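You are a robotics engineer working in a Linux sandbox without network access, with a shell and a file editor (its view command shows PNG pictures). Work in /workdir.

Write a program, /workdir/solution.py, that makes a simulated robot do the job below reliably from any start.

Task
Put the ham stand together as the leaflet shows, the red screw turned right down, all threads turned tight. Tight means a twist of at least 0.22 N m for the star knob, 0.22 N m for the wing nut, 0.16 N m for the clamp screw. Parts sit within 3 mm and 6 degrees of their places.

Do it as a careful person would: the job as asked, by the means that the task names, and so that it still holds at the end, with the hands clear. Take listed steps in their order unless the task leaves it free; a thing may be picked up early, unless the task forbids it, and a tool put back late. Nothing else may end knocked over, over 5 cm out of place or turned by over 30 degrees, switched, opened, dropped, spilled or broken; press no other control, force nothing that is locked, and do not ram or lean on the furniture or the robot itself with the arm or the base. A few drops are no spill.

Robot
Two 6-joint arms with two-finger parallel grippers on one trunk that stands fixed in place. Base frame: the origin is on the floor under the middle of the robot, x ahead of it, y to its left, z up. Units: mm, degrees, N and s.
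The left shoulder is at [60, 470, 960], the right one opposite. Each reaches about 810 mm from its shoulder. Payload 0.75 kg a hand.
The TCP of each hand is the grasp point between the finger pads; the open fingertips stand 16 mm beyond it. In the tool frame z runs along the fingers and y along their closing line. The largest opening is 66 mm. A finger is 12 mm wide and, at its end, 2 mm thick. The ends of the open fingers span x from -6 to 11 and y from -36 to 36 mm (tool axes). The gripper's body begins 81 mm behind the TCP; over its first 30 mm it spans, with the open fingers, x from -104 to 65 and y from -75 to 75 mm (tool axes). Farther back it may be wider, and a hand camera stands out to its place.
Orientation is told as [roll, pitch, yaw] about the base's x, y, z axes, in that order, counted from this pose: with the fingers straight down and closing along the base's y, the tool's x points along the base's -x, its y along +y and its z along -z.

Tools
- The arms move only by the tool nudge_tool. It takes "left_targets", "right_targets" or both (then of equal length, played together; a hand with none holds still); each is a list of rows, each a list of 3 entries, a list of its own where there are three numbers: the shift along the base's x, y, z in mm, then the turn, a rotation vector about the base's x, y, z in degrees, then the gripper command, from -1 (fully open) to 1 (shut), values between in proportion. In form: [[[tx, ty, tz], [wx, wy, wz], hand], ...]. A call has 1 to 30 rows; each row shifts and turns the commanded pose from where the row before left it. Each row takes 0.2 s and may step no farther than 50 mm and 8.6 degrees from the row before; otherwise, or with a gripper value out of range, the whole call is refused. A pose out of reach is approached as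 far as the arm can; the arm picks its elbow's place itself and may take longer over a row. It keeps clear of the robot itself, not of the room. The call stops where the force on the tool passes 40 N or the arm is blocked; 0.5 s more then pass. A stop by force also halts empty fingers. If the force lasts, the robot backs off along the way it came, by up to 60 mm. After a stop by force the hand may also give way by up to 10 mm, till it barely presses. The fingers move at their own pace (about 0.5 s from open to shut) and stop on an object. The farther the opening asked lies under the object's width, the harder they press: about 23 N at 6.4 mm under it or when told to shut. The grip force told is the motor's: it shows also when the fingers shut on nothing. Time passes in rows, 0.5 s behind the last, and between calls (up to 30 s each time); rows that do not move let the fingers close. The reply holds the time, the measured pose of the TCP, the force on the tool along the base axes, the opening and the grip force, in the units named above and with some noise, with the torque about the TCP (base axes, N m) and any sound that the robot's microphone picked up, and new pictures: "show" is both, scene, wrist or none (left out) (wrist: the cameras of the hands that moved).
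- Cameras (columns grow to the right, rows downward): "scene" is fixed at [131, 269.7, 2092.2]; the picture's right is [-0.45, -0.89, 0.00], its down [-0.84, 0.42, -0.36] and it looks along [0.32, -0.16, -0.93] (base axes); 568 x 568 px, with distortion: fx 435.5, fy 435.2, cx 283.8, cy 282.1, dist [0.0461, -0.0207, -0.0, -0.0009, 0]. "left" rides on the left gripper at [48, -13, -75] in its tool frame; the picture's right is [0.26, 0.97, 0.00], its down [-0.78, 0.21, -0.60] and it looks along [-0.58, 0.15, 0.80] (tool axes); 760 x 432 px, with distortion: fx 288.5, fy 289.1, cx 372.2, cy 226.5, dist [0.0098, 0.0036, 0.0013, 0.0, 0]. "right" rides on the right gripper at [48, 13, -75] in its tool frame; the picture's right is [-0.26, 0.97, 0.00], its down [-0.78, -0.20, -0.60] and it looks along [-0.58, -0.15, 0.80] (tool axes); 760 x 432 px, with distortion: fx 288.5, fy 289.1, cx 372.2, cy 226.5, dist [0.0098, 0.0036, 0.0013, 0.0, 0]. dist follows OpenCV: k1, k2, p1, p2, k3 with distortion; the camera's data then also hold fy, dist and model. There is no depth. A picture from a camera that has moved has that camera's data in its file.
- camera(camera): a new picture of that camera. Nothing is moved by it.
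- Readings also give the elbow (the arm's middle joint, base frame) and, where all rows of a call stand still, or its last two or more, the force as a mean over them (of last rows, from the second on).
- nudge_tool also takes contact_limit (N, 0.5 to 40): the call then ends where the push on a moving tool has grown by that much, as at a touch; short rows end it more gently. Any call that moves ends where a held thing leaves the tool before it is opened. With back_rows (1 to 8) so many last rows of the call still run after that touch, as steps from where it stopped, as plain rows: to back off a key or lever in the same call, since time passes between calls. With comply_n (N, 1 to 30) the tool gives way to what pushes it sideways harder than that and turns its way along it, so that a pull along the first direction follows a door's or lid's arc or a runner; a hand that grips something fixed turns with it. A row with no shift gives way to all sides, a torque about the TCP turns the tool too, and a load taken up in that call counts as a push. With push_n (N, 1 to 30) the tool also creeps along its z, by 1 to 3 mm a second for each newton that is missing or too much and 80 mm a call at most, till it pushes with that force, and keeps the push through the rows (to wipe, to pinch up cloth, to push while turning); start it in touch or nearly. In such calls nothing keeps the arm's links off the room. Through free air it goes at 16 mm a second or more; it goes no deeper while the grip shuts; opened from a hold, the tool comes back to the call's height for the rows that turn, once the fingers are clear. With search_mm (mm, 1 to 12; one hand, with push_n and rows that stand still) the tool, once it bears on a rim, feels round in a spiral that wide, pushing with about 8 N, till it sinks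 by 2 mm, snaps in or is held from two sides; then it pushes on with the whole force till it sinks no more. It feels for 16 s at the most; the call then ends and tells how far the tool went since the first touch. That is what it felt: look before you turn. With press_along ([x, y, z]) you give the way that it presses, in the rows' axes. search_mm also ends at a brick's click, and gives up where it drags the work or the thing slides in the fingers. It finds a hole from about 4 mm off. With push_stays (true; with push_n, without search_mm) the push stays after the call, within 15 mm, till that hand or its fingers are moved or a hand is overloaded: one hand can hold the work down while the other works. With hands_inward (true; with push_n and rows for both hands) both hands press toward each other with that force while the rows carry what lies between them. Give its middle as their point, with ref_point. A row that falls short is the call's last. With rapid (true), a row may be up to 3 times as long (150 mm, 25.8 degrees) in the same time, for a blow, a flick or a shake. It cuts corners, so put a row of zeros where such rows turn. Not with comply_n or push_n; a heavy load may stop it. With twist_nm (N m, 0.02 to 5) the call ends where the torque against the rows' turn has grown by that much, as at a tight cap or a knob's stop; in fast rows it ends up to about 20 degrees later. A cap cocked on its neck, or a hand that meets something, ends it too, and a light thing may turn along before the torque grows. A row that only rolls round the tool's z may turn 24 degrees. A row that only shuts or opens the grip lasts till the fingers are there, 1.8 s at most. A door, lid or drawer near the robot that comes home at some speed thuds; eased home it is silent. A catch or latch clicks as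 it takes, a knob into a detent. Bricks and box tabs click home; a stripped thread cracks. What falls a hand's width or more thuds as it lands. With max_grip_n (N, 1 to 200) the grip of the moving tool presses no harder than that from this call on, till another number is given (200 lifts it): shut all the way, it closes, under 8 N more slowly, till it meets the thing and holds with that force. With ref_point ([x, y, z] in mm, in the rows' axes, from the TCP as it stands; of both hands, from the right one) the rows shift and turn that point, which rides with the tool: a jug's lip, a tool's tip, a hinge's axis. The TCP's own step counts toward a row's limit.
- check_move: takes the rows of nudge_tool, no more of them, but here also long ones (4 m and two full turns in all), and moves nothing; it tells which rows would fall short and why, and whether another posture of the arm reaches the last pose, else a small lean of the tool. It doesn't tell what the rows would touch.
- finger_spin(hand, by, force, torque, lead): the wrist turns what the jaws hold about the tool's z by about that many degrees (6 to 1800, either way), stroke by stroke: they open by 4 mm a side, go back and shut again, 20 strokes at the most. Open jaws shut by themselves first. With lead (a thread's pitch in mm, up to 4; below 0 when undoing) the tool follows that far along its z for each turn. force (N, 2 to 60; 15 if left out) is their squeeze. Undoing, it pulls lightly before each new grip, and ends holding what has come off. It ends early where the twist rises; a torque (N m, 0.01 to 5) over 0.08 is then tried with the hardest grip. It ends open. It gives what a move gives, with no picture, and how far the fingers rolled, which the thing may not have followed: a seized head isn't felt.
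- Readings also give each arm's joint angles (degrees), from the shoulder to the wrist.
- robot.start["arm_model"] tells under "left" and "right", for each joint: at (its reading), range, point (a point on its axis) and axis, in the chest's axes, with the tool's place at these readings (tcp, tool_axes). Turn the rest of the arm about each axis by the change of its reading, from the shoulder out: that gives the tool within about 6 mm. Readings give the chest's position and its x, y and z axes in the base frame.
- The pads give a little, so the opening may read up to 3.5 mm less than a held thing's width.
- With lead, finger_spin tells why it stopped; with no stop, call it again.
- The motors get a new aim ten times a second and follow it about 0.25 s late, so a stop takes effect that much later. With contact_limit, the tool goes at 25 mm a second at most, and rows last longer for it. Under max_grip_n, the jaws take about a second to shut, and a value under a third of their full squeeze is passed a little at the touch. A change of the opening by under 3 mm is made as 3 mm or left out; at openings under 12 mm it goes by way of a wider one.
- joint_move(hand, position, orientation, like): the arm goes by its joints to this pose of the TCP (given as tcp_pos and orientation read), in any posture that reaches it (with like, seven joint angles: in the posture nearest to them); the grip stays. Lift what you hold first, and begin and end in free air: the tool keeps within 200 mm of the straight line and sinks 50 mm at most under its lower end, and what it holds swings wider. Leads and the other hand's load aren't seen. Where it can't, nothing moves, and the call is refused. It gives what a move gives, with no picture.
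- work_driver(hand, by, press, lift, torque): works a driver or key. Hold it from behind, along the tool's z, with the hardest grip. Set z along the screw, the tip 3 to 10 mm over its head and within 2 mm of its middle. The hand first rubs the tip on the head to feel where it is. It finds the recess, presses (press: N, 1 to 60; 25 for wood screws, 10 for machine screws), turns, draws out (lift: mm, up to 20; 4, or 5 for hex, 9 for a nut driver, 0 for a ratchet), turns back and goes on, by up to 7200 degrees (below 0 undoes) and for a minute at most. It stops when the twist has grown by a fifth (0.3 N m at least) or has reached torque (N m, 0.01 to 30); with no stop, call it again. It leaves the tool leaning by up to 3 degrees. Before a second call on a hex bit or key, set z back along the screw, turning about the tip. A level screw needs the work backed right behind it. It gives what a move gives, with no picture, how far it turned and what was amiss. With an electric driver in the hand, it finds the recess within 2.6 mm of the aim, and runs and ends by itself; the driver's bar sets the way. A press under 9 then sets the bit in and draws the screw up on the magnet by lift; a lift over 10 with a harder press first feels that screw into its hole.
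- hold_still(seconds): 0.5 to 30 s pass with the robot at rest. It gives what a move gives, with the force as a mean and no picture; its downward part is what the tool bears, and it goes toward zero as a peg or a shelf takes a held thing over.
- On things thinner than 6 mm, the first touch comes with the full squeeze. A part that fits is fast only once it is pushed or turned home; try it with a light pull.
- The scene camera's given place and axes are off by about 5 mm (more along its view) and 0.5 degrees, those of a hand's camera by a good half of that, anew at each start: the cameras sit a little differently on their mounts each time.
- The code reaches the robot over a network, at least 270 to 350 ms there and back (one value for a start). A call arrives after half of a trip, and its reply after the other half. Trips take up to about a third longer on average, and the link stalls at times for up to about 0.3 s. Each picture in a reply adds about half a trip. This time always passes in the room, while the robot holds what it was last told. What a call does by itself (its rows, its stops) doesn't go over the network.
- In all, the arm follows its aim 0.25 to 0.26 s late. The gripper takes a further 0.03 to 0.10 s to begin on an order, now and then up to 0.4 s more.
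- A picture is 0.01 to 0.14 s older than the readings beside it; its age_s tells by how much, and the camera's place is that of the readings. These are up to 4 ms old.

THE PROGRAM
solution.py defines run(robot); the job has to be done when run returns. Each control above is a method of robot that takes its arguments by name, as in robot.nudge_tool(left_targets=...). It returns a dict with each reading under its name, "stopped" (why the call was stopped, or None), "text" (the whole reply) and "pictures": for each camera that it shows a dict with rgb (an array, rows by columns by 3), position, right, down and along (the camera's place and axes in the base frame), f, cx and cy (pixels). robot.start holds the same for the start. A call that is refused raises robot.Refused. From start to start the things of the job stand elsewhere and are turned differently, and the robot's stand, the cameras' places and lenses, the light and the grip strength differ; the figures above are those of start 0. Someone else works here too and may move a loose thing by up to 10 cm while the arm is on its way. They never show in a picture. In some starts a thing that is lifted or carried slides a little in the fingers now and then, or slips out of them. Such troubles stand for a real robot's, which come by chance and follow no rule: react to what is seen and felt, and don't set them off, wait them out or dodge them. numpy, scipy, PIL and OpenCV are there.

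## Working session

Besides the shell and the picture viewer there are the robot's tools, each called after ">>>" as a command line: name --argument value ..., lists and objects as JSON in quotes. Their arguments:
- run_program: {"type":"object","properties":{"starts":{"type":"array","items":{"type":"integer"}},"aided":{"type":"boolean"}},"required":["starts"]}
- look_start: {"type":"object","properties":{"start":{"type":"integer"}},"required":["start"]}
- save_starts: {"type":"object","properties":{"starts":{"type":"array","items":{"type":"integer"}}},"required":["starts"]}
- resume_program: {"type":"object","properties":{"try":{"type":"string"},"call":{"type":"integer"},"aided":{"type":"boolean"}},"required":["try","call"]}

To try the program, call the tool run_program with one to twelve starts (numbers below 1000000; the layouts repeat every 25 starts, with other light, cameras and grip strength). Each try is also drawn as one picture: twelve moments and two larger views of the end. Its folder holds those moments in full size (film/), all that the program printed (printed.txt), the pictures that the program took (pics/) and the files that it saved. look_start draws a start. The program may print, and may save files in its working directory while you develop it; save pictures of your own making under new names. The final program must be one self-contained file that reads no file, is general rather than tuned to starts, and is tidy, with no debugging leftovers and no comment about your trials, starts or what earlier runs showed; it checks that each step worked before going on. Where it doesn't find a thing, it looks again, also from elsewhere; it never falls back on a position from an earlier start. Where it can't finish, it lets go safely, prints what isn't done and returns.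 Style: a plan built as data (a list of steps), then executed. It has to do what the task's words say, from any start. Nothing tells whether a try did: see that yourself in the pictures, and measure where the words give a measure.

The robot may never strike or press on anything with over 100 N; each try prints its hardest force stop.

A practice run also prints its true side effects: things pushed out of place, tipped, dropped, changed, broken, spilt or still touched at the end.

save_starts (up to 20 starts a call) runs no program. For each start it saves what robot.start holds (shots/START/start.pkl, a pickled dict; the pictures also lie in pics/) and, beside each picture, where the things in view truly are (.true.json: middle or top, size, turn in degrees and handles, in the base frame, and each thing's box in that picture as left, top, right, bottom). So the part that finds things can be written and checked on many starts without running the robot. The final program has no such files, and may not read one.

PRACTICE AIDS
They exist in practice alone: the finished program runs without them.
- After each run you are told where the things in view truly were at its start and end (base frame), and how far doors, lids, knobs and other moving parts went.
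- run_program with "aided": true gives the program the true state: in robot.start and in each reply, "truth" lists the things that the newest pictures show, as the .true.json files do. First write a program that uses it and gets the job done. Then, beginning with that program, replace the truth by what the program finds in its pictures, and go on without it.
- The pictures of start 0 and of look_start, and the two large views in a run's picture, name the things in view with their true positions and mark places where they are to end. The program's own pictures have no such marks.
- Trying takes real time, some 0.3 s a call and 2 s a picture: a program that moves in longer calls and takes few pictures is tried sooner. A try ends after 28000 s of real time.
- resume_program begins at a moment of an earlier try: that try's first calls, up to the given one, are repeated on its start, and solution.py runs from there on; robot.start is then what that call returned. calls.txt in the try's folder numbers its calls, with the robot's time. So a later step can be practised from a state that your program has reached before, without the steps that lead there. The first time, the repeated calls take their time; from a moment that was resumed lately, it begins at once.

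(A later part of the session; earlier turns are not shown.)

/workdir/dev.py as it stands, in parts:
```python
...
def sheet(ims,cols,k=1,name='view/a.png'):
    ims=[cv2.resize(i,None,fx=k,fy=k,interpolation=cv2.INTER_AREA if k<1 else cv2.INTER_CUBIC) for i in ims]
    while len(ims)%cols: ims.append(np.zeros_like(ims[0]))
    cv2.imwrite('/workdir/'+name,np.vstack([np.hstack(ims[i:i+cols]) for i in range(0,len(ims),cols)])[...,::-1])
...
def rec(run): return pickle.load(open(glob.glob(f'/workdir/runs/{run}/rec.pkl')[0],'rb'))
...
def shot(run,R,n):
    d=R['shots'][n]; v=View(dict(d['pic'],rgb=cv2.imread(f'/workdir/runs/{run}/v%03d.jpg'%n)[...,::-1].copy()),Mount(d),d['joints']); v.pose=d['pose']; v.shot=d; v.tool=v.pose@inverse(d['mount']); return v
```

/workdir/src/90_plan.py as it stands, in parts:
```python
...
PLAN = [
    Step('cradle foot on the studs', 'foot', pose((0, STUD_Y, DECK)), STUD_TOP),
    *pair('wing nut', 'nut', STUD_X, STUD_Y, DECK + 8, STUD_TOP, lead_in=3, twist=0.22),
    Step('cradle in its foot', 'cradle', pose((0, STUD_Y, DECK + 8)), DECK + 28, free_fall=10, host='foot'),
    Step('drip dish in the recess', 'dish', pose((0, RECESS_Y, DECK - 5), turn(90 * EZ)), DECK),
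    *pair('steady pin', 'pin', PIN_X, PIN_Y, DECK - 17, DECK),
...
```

```bash
cd /workdir && cat dev.py v2.py dev_log.py; ls runs; ls data | wc -l; du -sh runs data; df -h . | tail -1; for d in runs/014_*; do ls $d/v*.jpg | wc -l; done
```

```text
import glob,sys
for f in sorted(glob.glob('/workdir/src/*.py'))+['/workdir/dev_log.py']: exec(compile(open(f).read(),f,'exec'))
class Fake:
    def __init__(s,start): s.start=start
def loadrun(run):
    D=pickle.load(open(f'/workdir/runs/{run}/data.pkl','rb')); arms={h:Arm(Fake(D['start']),h) for h in SHOULDERS}; V=[]
    for a in arms.values(): a.base=shifted(a.base,-D['W'])
    for s in D['shots']:
        p=dict(s['pic'],rgb=cv2.imread(f'/workdir/runs/{run}/'+s['file'])[...,::-1].copy())
        if s['side']=='scene': v=View(p); v.pose=shifted(v.pose,-D['W'])
        else: a=arms[s['side']]; a.opening=s['opening']; v=View(p,a,s['joints'])
        v.shot=s; V.append(v)
    return D,arms,V
def sheet(ims,cols,k=1,name='view/a.png'):
    ims=[cv2.resize(i,None,fx=k,fy=k,interpolation=cv2.INTER_AREA if k<1 else cv2.INTER_CUBIC) for i in ims]
    while len(ims)%cols: ims.append(np.zeros_like(ims[0]))
    cv2.imwrite('/workdir/'+name,np.vstack([np.hstack(ims[i:i+cols]) for i in range(0,len(ims),cols)])[...,::-1])
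def loadcal(run):
    D,arms,V=loadrun(run); out,P=pickle.load(open(f'/workdir/runs/{run}/cal.pkl','rb'))
    for h,a in arms.items(): a.base,a.offsets,a.mount,a.X=out[h]
    for v,p in zip(V,P): v.pose=p
    return D,arms,V
def rect(v,o,u,w,W,H,k=4,gain=1.2,grid=10):
    a,b=np.meshgrid((np.arange(int(W*k))+.5)/k-W/2,H/2-(np.arange(int(H*k))+.5)/k)
    uv=v.project(np.array(o)+a[...,None]*np.array(u)+b[...,None]*np.array(w)).astype('f')
    im=cv2.remap(v.rgb,uv[...,0],uv[...,1],cv2.INTER_CUBIC); im=(255*np.clip(im/255*gain,0,1)**.8).astype(np.uint8); ov=im.copy()
    for t in range(-900,901,grid) if grid else []:
        X_=int((t+W/2)*k); Y_=int((H/2-t)*k); col=(255,0,0) if t==0 else (0,255,255)
        cv2.line(ov,(X_,0),(X_,im.shape[0]),col,1); cv2.line(ov,(0,Y_),(im.shape[1],Y_),col,1)
    return cv2.addWeighted(im,.75,ov,.25,0)
def grad_border(view,kind,uv,n,is_rim,rg):
    rg=round(float(np.median(rg))*4)/4
    if not hasattr(view,'soft'): view.soft=cv2.GaussianBlur(np.sqrt(view.rgb.astype('f')/255),(0,0),.7)
    d=np.arange(-rg-1,rg+1.01,.25); Q=uv[:,None]+n[:,None]*d[:,None]; tt=np.c_[-n[:,1],n[:,0]][:,None]
    prof=np.mean([cv2.remap(view.soft,(Q+tt*k)[...,0].astype('f'),(Q+tt*k)[...,1].astype('f'),cv2.INTER_CUBIC) for k in (-1.5,0,1.5)],0)
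    g=np.linalg.norm(prof[:,4:]-prof[:,:-4],axis=2); d=d[2:-2]; j=(g*np.exp(-.5*(d/rg)**2)).argmax(1); r=np.arange(len(j))
    for _ in range(4): j=np.clip(j,1,len(d)-2); j=j+np.stack([g[r,j-1],g[r,j],g[r,j+1]]).argmax(0)-1
    return d[j],np.minimum(g[r,j]/.05,1)*(j>0)*(j<len(d)-1)
def draw(v,items,centre=None,sz=(100,100),k=3,gain=1.3):
    c=v.project(np.array(centre,float)) if centre is not None else np.array(sz)/2
    M=np.array([[k,0,(sz[0]/2-c[0])*k],[0,k,(sz[1]/2-c[1])*k]])
    im=cv2.warpAffine(np.clip(v.rgb*gain,0,255).astype(np.uint8),M,(int(sz[0]*k),int(sz[1]*k)),flags=cv2.INTER_CUBIC)
    for sh,T in items:
        o=outline(sh,T,v)
        for u,h in zip(o[1]*k+M[:,2],o[4]): cv2.circle(im,(int(u[0]*8),int(u[1]*8)),7,(255,0,255) if h else (0,255,0),-1,cv2.LINE_AA,3)
    return im
RUNS=sorted(f.split('/')[-2] for f in glob.glob('/workdir/runs/01[0-2]*/data.pkl'))
def loadal(run):
    D,arms,V=loadrun(run); out,P=pickle.load(open(f'/workdir/runs/{run}/cal2.pkl','rb')); D['W']=D['W']+[0,-3,0]
    for h,a in arms.items(): a.base,a.offsets,a.mount,a.X=out[h]
    for v,p in zip(V,P): v.pose=p
    return D,arms,V
def truth_poses(t,W):
    sh=PARTS[KIND[t['name']]]; c=np.array(t['centre'])-W; sz=np.array(t['size']); H=t['foot_top_z'][1]-t['foot_top_z'][0]
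    if t['tilt']==0: Rs=[turn([0,0,t['yaw']])]
    else:
        a=np.radians(np.arange(0,360,1.)); tl=np.radians(t['tilt']); up=np.c_[np.sin(tl)*np.cos(a),np.sin(tl)*np.sin(a),np.cos(tl)+0*a]
        Rs=[]; ok=abs(abs(up)@sz-H); good=np.nonzero(ok<max(1.2,ok.min()+.3))[0]; keep=[]
        for i in sorted(good,key=lambda i:ok[i]):
            if all(angle(up[i],up[j])>5 for j in keep): keep.append(i)
        for u in up[keep]: Rs.append(Rotation.from_euler('xyz',[np.arctan2(u[1],u[2]),-np.arcsin(u[0]),np.radians(t['yaw'])]).as_matrix())
    return [pose(c-R@sh.middle,R) for R in Rs]
def rec(run): return pickle.load(open(glob.glob(f'/workdir/runs/{run}/rec.pkl')[0],'rb'))
class Mount:
    def __init__(s,d): s.mount=d['mount']; s.side=d['side']; s.opening=d['opening']
    def place(s,j): return np.eye(4)
def shot(run,R,n):
    d=R['shots'][n]; v=View(dict(d['pic'],rgb=cv2.imread(f'/workdir/runs/{run}/v%03d.jpg'%n)[...,::-1].copy()),Mount(d),d['joints']); v.pose=d['pose']; v.shot=d; v.tool=v.pose@inverse(d['mount']); return v
from label import *
ims=[]; mode=os.environ.get('M','f')
for spec in sys.argv[1:]:
    r,ns=spec.split(':'); run=r if 'start' in r else '%03d_start%s'%(int(r.split('.')[0]),r.split('.')[1]); R=rec(run)
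    for n in eval('[%s]'%ns):
        v=shot(run,R,n); d=v.shot; items=[(PARTS[f[0]],f[1]) for f in d['fits']][-1:]; kind=PLAN[d['step']].kind if d['step'] is not None else None
        c=apply(items[0][1],items[0][0].middle) if items else apply(v.tool,[0,0,10]); z=float(os.environ.get('Z',1.5)); sz=(380/z,300/z)
        for it in ([items] if mode=='f' else [[],items] if mode=='b' else [[]]): im=draw(v,it,c,sz,z,1.15); cv2.putText(im,'%s %d %s'%(r,n,d['tag'][:18]),(3,14),0,.5,(255,255,0)); ims.append(im)
        if mode=='n':
            L=cv2.resize(np.argmax([v.labels[l] for l in LABELS[:-1]],0).astype(np.uint8),(760,432),interpolation=0); L[v.covered>0]=128; v.rgb=show(v.rgb,L); ims.append(draw(v,items,c,sz,z,1))
sheet(ims,4)

import pickle,time,json,os
np.set_printoptions(suppress=True,linewidth=200,precision=2)
class Spy:
    """records what the robot is told and answers"""
    def __init__(s,robot): s._r=robot; s.start=robot.start; s.Refused=robot.Refused; s.log=[]; s.last=robot.start; s.n=0
    def __getattr__(s,name):
        def f(**k):
            r=getattr(s._r,name)(**k); s.last=r; s.n+=1
            odd=[a for a in r if 'reach' in a]
            if r.get('stopped') or odd: print('   !',s.n,r.get('stopped'),odd)
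            s.log.append((name,k,{a:b for a,b in r.items() if a not in('pictures','text')})); return r
        return f
def layout_of(start):
    """board centre in the base frame, from the aided truth"""
    for s in range(25):
        T=json.load(open(f'/workdir/shots/{s}/pics/000_scene.true.json'))['things']
        if sum(any(norm(np.subtract(t['centre'],u['centre']))<3 for u in start['truth']) for t in T)>9: return s,np.r_[np.array(json.load(open('/workdir/boards.json'))[str(s)])+[2,-2],900]
KIND={'column foot ring':'ring','turned column':'column','spacer sleeve':'sleeve','steady pin':'pin','notched yoke':'yoke','clamp bar':'bar','cradle foot':'foot','ham cradle':'cradle','drip dish':'dish','star knob':'knob','wing nut':'nut','clamp screw':'screw'}
002_start1
004_start0
005_start4
006_start0
007_start0
007_start1
007_start2
008_start0
009_start0
009_start7
010_start26
010_start38
011_start25
011_start27
011_start28
011_start29
011_start30
011_start31
011_start32
011_start33
011_start34
011_start35
011_start36
011_start37
012_start39
012_start40
012_start41
012_start42
012_start43
012_start44
012_start45
012_start46
012_start47
012_start48
012_start49
013_start0
013_start1
013_start2
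013_start3
014_start0
014_start1
014_start2
014_start3
014_start4
014_start5
2542
2.8G	runs
144M	data
/dev/vda        252G  4.7G   77G   6% /
282
186
282
202
281
201
```

```bash
cd /workdir && export OPENBLAS_NUM_THREADS=1 && python - <<'E'
from dev import *
R=rec('014_start1')
import collections
print(collections.Counter(s['tag'].split('<')[0]+'<'+s['tag'].split('<')[1] for s in R['shots']))
for s in R['shots'][40:75]: print(s['no'],s['step'],s['side'],s['tag'][:50],round(s['opening'],1),bool(s['held']),len(s['truth']))
print(R['shots'][50]['truth'][:3])
E
cat runs/014_start1/log.txt | head -70
```

```text
Counter({'look_at<looks_at': 43, 'go<deliver': 32, 'sweep<survey': 24, 'bring_home<deliver': 22, 'tighten<do': 20, 'approach<take': 14, 'aided_hold<take': 12, 'aided_hold<deliver': 12, 'find_board<survey': 6, 'put_down<deliver': 1})
40 7 left look_at<looks_at<study_seat<carry_out<do<run<<modu 65.9 False 16
41 7 left look_at<looks_at<approach<take<carry_out<do<run<<m 65.9 False 16
42 7 left approach<take<carry_out<do<run<<module><_run_code< 50.9 False 16
43 7 left aided_hold<take<carry_out<do<run<<module><_run_cod 34.0 True 16
44 7 left go<deliver<carry_out<do<run<<module><_run_code<_ru 34.0 True 16
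45 7 left go<deliver<carry_out<do<run<<module><_run_code<_ru 34.0 True 16
46 7 left go<deliver<carry_out<do<run<<module><_run_code<_ru 34.0 True 16
47 7 left aided_hold<deliver<carry_out<do<run<<module><_run_ 34.0 True 16
48 7 left bring_home<deliver<carry_out<do<run<<module><_run_ 34.0 True 16
49 7 left bring_home<deliver<carry_out<do<run<<module><_run_ 51.1 False 16
50 8 left look_at<looks_at<study_seat<carry_out<do<run<<modu 51.1 False 16
51 8 left look_at<looks_at<study_seat<carry_out<do<run<<modu 51.1 False 16
52 8 left look_at<looks_at<approach<take<carry_out<do<run<<m 51.1 False 16
53 8 left approach<take<carry_out<do<run<<module><_run_code< 51.1 False 16
54 8 left aided_hold<take<carry_out<do<run<<module><_run_cod 36.9 True 16
55 8 left go<deliver<carry_out<do<run<<module><_run_code<_ru 36.9 True 16
56 8 left go<deliver<carry_out<do<run<<module><_run_code<_ru 36.9 True 16
57 8 left aided_hold<deliver<carry_out<do<run<<module><_run_ 36.9 True 16
58 8 left bring_home<deliver<carry_out<do<run<<module><_run_ 36.9 True 16
59 8 left bring_home<deliver<carry_out<do<run<<module><_run_ 50.7 False 16
60 9 left look_at<looks_at<study_seat<carry_out<do<run<<modu 50.7 False 16
61 9 left look_at<looks_at<study_seat<carry_out<do<run<<modu 50.7 False 16
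62 9 left look_at<looks_at<approach<take<carry_out<do<run<<m 50.7 False 16
63 9 left approach<take<carry_out<do<run<<module><_run_code< 42.8 False 16
64 9 left aided_hold<take<carry_out<do<run<<module><_run_cod 26.2 True 16
65 9 left go<deliver<carry_out<do<run<<module><_run_code<_ru 26.2 True 16
66 9 left go<deliver<carry_out<do<run<<module><_run_code<_ru 26.2 True 16
67 9 left go<deliver<carry_out<do<run<<module><_run_code<_ru 26.2 True 16
68 9 left aided_hold<deliver<carry_out<do<run<<module><_run_ 26.2 True 16
69 9 left bring_home<deliver<carry_out<do<run<<module><_run_ 26.2 True 16
70 9 left bring_home<deliver<carry_out<do<run<<module><_run_ 43.1 False 16
71 10 left look_at<looks_at<study_seat<carry_out<do<run<<modu 43.1 False 16
72 10 left look_at<looks_at<study_seat<carry_out<do<run<<modu 43.1 False 16
73 10 left look_at<looks_at<approach<take<carry_out<do<run<<m 43.1 False 16
74 10 left approach<take<carry_out<do<run<<module><_run_code< 43.1 False 16
[{'name': 'column foot ring', 'centre': [521.0, 155.0, 938.0], 'size': [38.0, 38.0, 10.0], 'yaw': -22.0, 'tilt': 0, 'foot_top_z': [933.0, 943.0]}, {'name': 'turned column', 'centre': [621.0, 258.0, 940.0], 'size': [29.0, 29.0, 80.0], 'yaw': 11.0, 'tilt': 0, 'foot_top_z': [900.0, 980.0]}, {'name': 'spacer sleeve', 'centre': [413.0, 572.0, 915.0], 'size': [18.0, 18.0, 30.0], 'yaw': 160.0, 'tilt': 0, 'foot_top_z': [900.0, 930.0]}]
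[85 213] spot 24 views; odd [('screw', array([   3., -238.,   22.]), '')] missing []
[86 215] CHECKPOINT next [7] cpu 30 mem 315
[86 215] STEP 7 far foot ring
[90 225]   board [ 0.   0.7 -0.2] yaw -0.05
[92 233]   locate v41 True moved 1.7 0.95/0.93 truth+0.2-0.5-0.3 tilt 15/16
[95 244]   locate v42 True moved 1.2 0.72/0.84 truth+0.3-0.4-0.8 tilt 15/16
[95 244]   pick left at [-117.  562.   10.] cost 3.8 pinch 0 tilt 40 hold (-6.0 0.0 13.3|0 128 0)
[112 263]     truth-prior (tool) [ 0.2 -0.4  1. ] [-1. -2.  1.]
[112 263]   hold v43 open 34.0/38.0
[120 278]     truth-prior (tool) [-1.3  0.4  0.9] [-0.  2.  1.]
[120 278]   hold v47 open 34.0/38.0
[120 278]   board [ 0.   0.7 -0.4] yaw -0.09
[128 289]   enter True calls 8 tilt 53 off (-0.1 0.2 -7.0|-0 -1 0) F [ 5.5 -1.7  2.7]
[130 294]   let go at (48.7 156.0 68.6|-1 -1 -90) F [-2.   1.   3.1]
[134 299]   locate v49 True moved 12.2 0.58/0.78 truth+0.1+7.8+1.7 tilt 0/20
[134 299]     AID locate off by 12.0 (48.0 155.0 33.0|-0 -0 -93)
[135 300] CHECKPOINT next [8] cpu 35 mem 315
[135 300] STEP 8 near foot ring
[139 307]   board [ 0.   0.1 -0.3] yaw -0.04
[141 314]   locate v52 True moved 2.5 0.76/0.88 truth+0.2-1.5-2.5 tilt 0/180
[143 319]   locate v53 True moved 1.8 0.71/0.86 truth-0.0-1.3-0.7 tilt 0/180
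[143 319]   pick left at [ 82. 531.  14.] cost 8.1 pinch 1 tilt 30 hold (-4.1 0.0 19.8|0 150 0)
[158 337]     truth-prior (tool) [-0.8  1.1  0.4] [-1. -0.  0.]
[158 337]   hold v54 open 36.9/38.0
[164 345]     truth-prior (tool) [-0.7  0.4 -0.2] [-1.  0.  0.]
[164 345]   hold v57 open 36.9/38.0
[164 345]   board [-0.   0.3 -0.2] yaw -0.03
[172 356]   enter True calls 8 tilt 31 off (0.3 1.1 -5.5|0 -1 -0) F [ 3.6 -1.7  3. ]
[174 360]   let go at (-47.0 155.1 101.5|-1 -1 -90) F [-2.9  1.7  4. ]
[178 364]   locate v59 False moved 0.0 0.07/0.43 truth-0.0-0.3+0.3 tilt 0/0
[178 364]     AID locate off by 0.5 (-48.0 155.0 33.0|-0 -0 -90)
[179 366] CHECKPOINT next [9] cpu 38 mem 315
[179 366] STEP 9 far column
[183 374]   board [ 0.5  0.3 -0.2] yaw -0.12
[185 380]   locate v62 True moved 1.5 0.98/0.94 truth+1.0+0.7-1.4 tilt 0/0
[187 387]   locate v63 True moved 2.2 0.80/0.93 truth+0.4-0.7+0.2 tilt 0/0
[187 387]   pick left at [ 88. 403.  48.] cost 0.5 pinch 1 tilt 53 hold (-6.0 0.0 41.8|0 128 0)
[202 405]     truth-prior (tool) [-0.2 -0.3 -1.1] [ 0. -0. -0.]
[202 405]   hold v64 open 26.2/30.0
[210 414]     truth-prior (tool) [ 0.4  0.3 -0.8] [-0.  0.  0.]
[210 414]   hold v68 open 26.2/30.0
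[210 414]   board [-0.3  1.9  0.1] yaw 0.06
[221 429]   enter True calls 11 tilt 53 off (1.4 -0.4 -7.3|1 -1 0) F [-1.4 -1.2 -1.6]
[223 435]   let go at (48.0 154.8 43.5|-0 -1 -90) F [ 0.4 -0.5  0.4]
[227 440]   locate v70 True moved 2.9 0.86/0.93 truth+0.3-2.5+1.0 tilt 0/3
[227 440]     AID locate off by 4.6 (49.0 155.0 43.0|0 0 -90)
[228 441] CHECKPOINT next [10] cpu 41 mem 315
[228 441] STEP 10 near column
[232 448]   board [ 0.   0.1 -0.4] yaw -0.08
[234 453]   locate v73 True moved 1.8 0.94/0.91 truth+2.5-1.1-1.4 tilt 0/0
[236 457]   locate v74 True moved 2.4 0.91/0.93 truth+0.7-0.6+0.0 tilt 0/0
[236 457]   pick left at [147. 259.  40.] cost 0.6 pinch 1 tilt 52 hold (-6.0 0.0 41.8|0 128 0)
[248 472]     truth-prior (tool) [-1.4 -0.4  1.3] [ 0.  0. -0.]
[248 472]   hold v75 open 28.1/30.0
[256 484]     truth-prior (tool) [ 0.8 -0.4 -0.9] [ 0. -0. -0.]
[256 484]   hold v79 open 28.1/30.0
[256 484]   board [ 0.1 -0.  -0.5] yaw -0.10
[265 497]   enter True calls 9 tilt 53 off (0.0 -0.5 -5.2|-0 -0 -0) F [-0.1  1.  -1. ]
[267 502]   let go at (-47.3 155.3 42.6|-0 -0 30) F [-1.9 -0.8  1.8]
[271 507]   locate v81 True moved 3.4 0.75/0.85 truth+1.9+0.9+0.0 tilt 0/2
[272 508] CHECKPOINT next [11] cpu 43 mem 315
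[272 508] STEP 11 yoke on the columns
[276 516]   board [-0.1  0.3 -0.3] yaw -0.07
[278 521]   locate v84 True moved 163.8 0.66/0.70 truth+32.4+42.7-51.7 tilt 0/95
[280 527]   locate v85 True moved 162.9 0.59/0.92 truth-0.4-0.2+0.4 tilt 0/110
[282 532]   locate v86 True moved 4.2 0.49/0.86 truth+0.6-0.4-1.0 tilt 0/109
[282 532]     AID locate off by 34.1 (13.0 374.0 8.0|0 0 -90)
[285 544]   locate v87 True moved 0.9 0.89/0.85 truth+0.2-0.4+0.1 tilt 0/0
[285 544]   pick left at [ 13. 374.  22.] cost 1.9 pinch 1 tilt 45 hold (26.9 0.0 20.5|166 0 -69)
[302 563]     truth-prior (tool) [ 0.3  0.  -0.4] [-0. -0.  0.]
```

```bash
cd /workdir && export OPENBLAS_NUM_THREADS=1 && rm -f view/*.png && python - <<'E'
from dev import *
ims=[]
for run,ns in (('014_start1',[43,47,48,49,64,68,69,70]),('014_start0',[])):
    R=rec(run)
    for n in ns:
        v=shot(run,R,n); im=v.rgb.copy(); c=cv2.findContours(v.covered,0,1)[0]; cv2.drawContours(im,c,-1,(255,0,0),1); ims.append(im)
sheet(ims,2,1)
E
```

```text
(no output)
```

View /workdir/view/a.png

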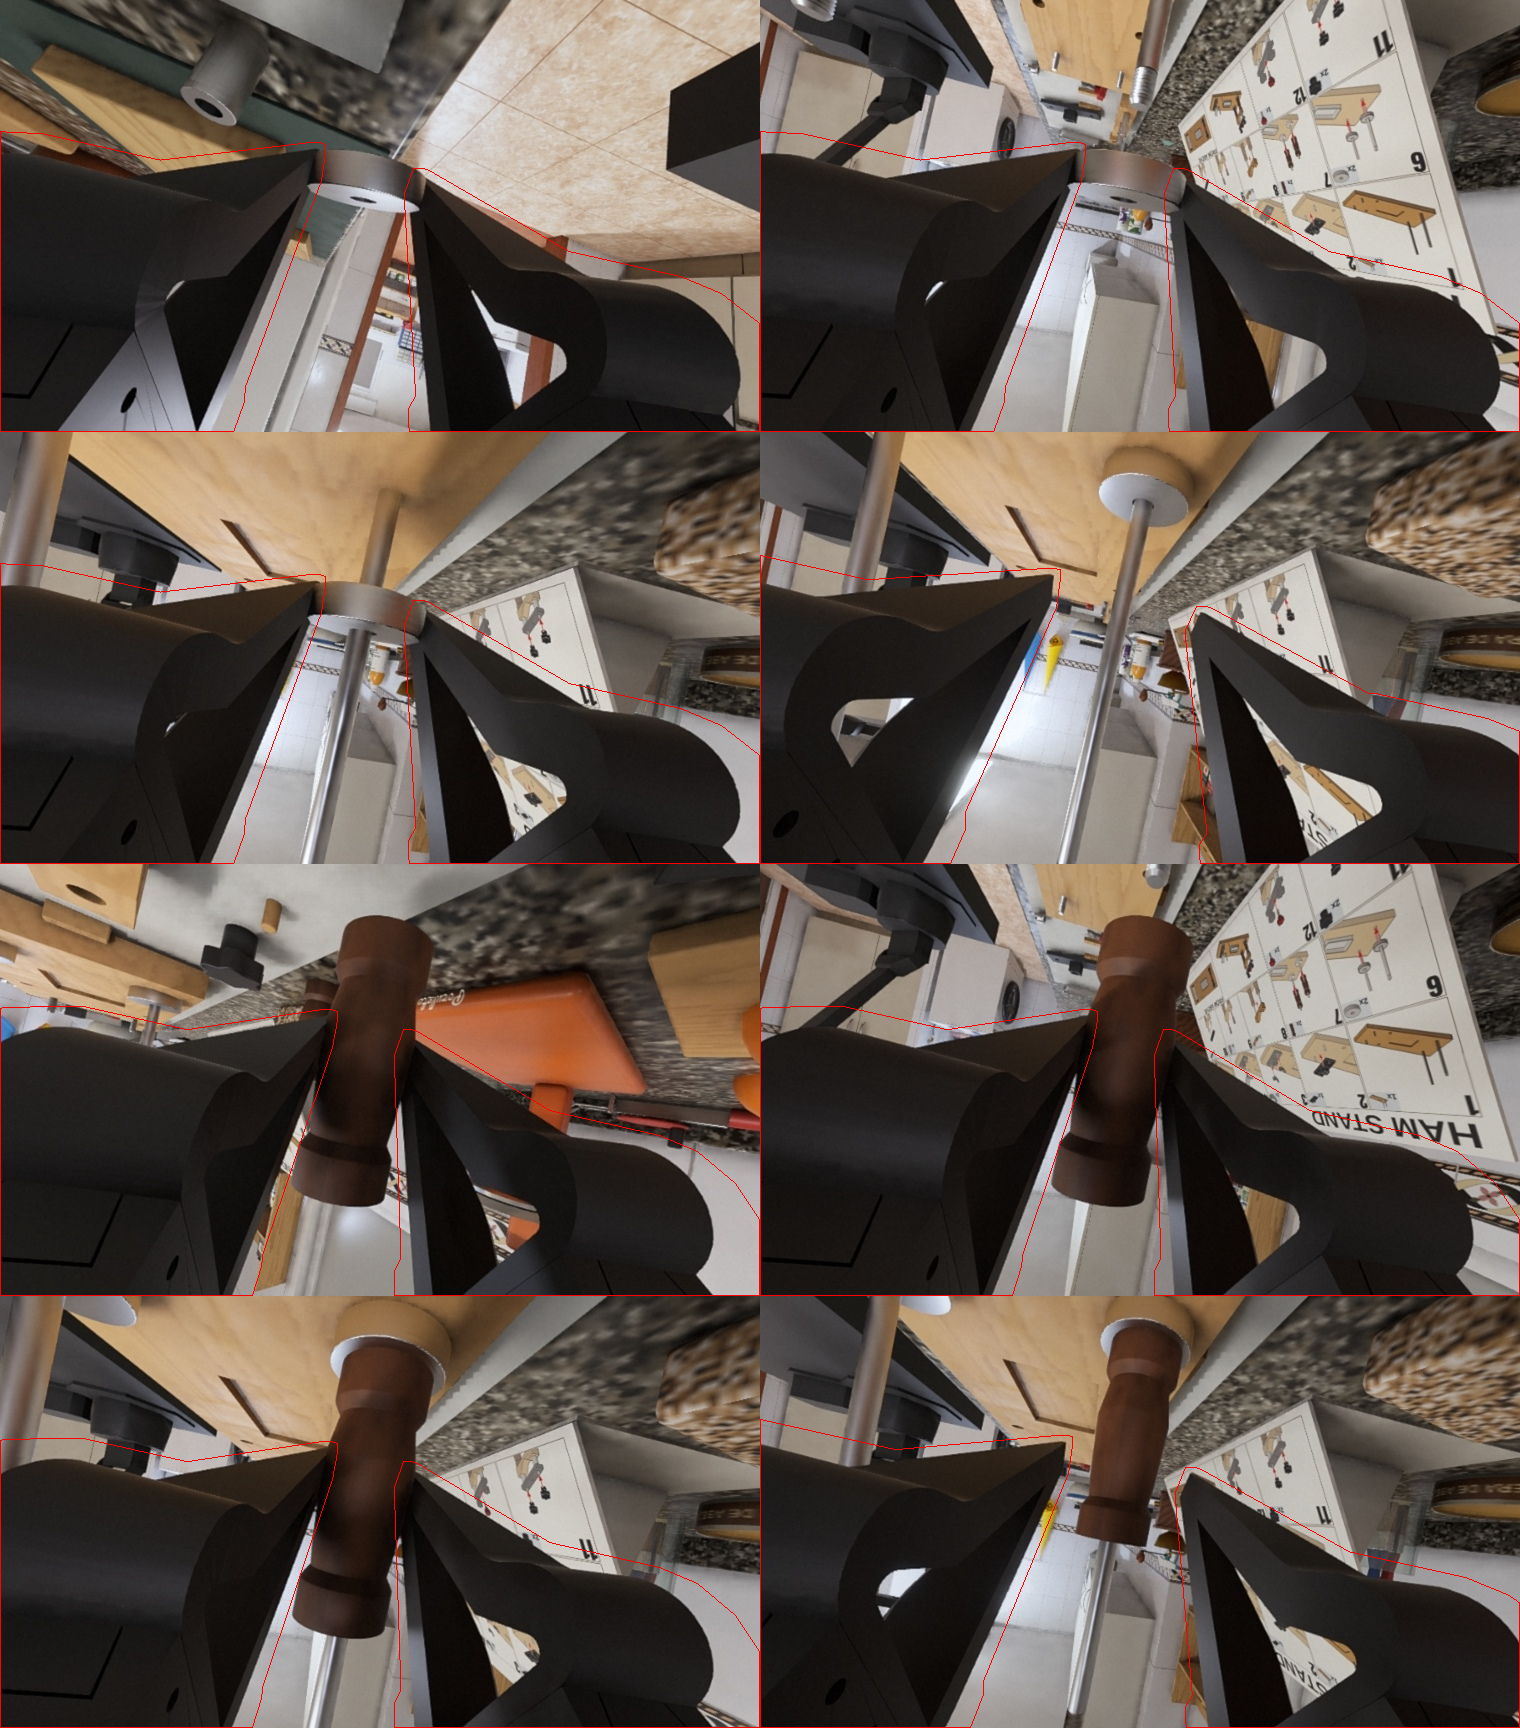

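```bash
cd /workdir && export OPENBLAS_NUM_THREADS=1 && rm -f view/*.png && python - <<'E'
from dev import *
ims=[]
for run in ('014_start1','014_start0'):
    R=rec(run); seen=set()
    for s in R['shots']:
        if s['tag'].startswith('aided_hold<deliver') and PLAN[s['step']].kind not in seen and PLAN[s['step']].kind not in('ring','column'):
            seen.add(PLAN[s['step']].kind); v=shot(run,R,s['no']); im=v.rgb.copy(); ims.append(im)
sheet(ims,3,.66)
E
```

```text
(no output)
```

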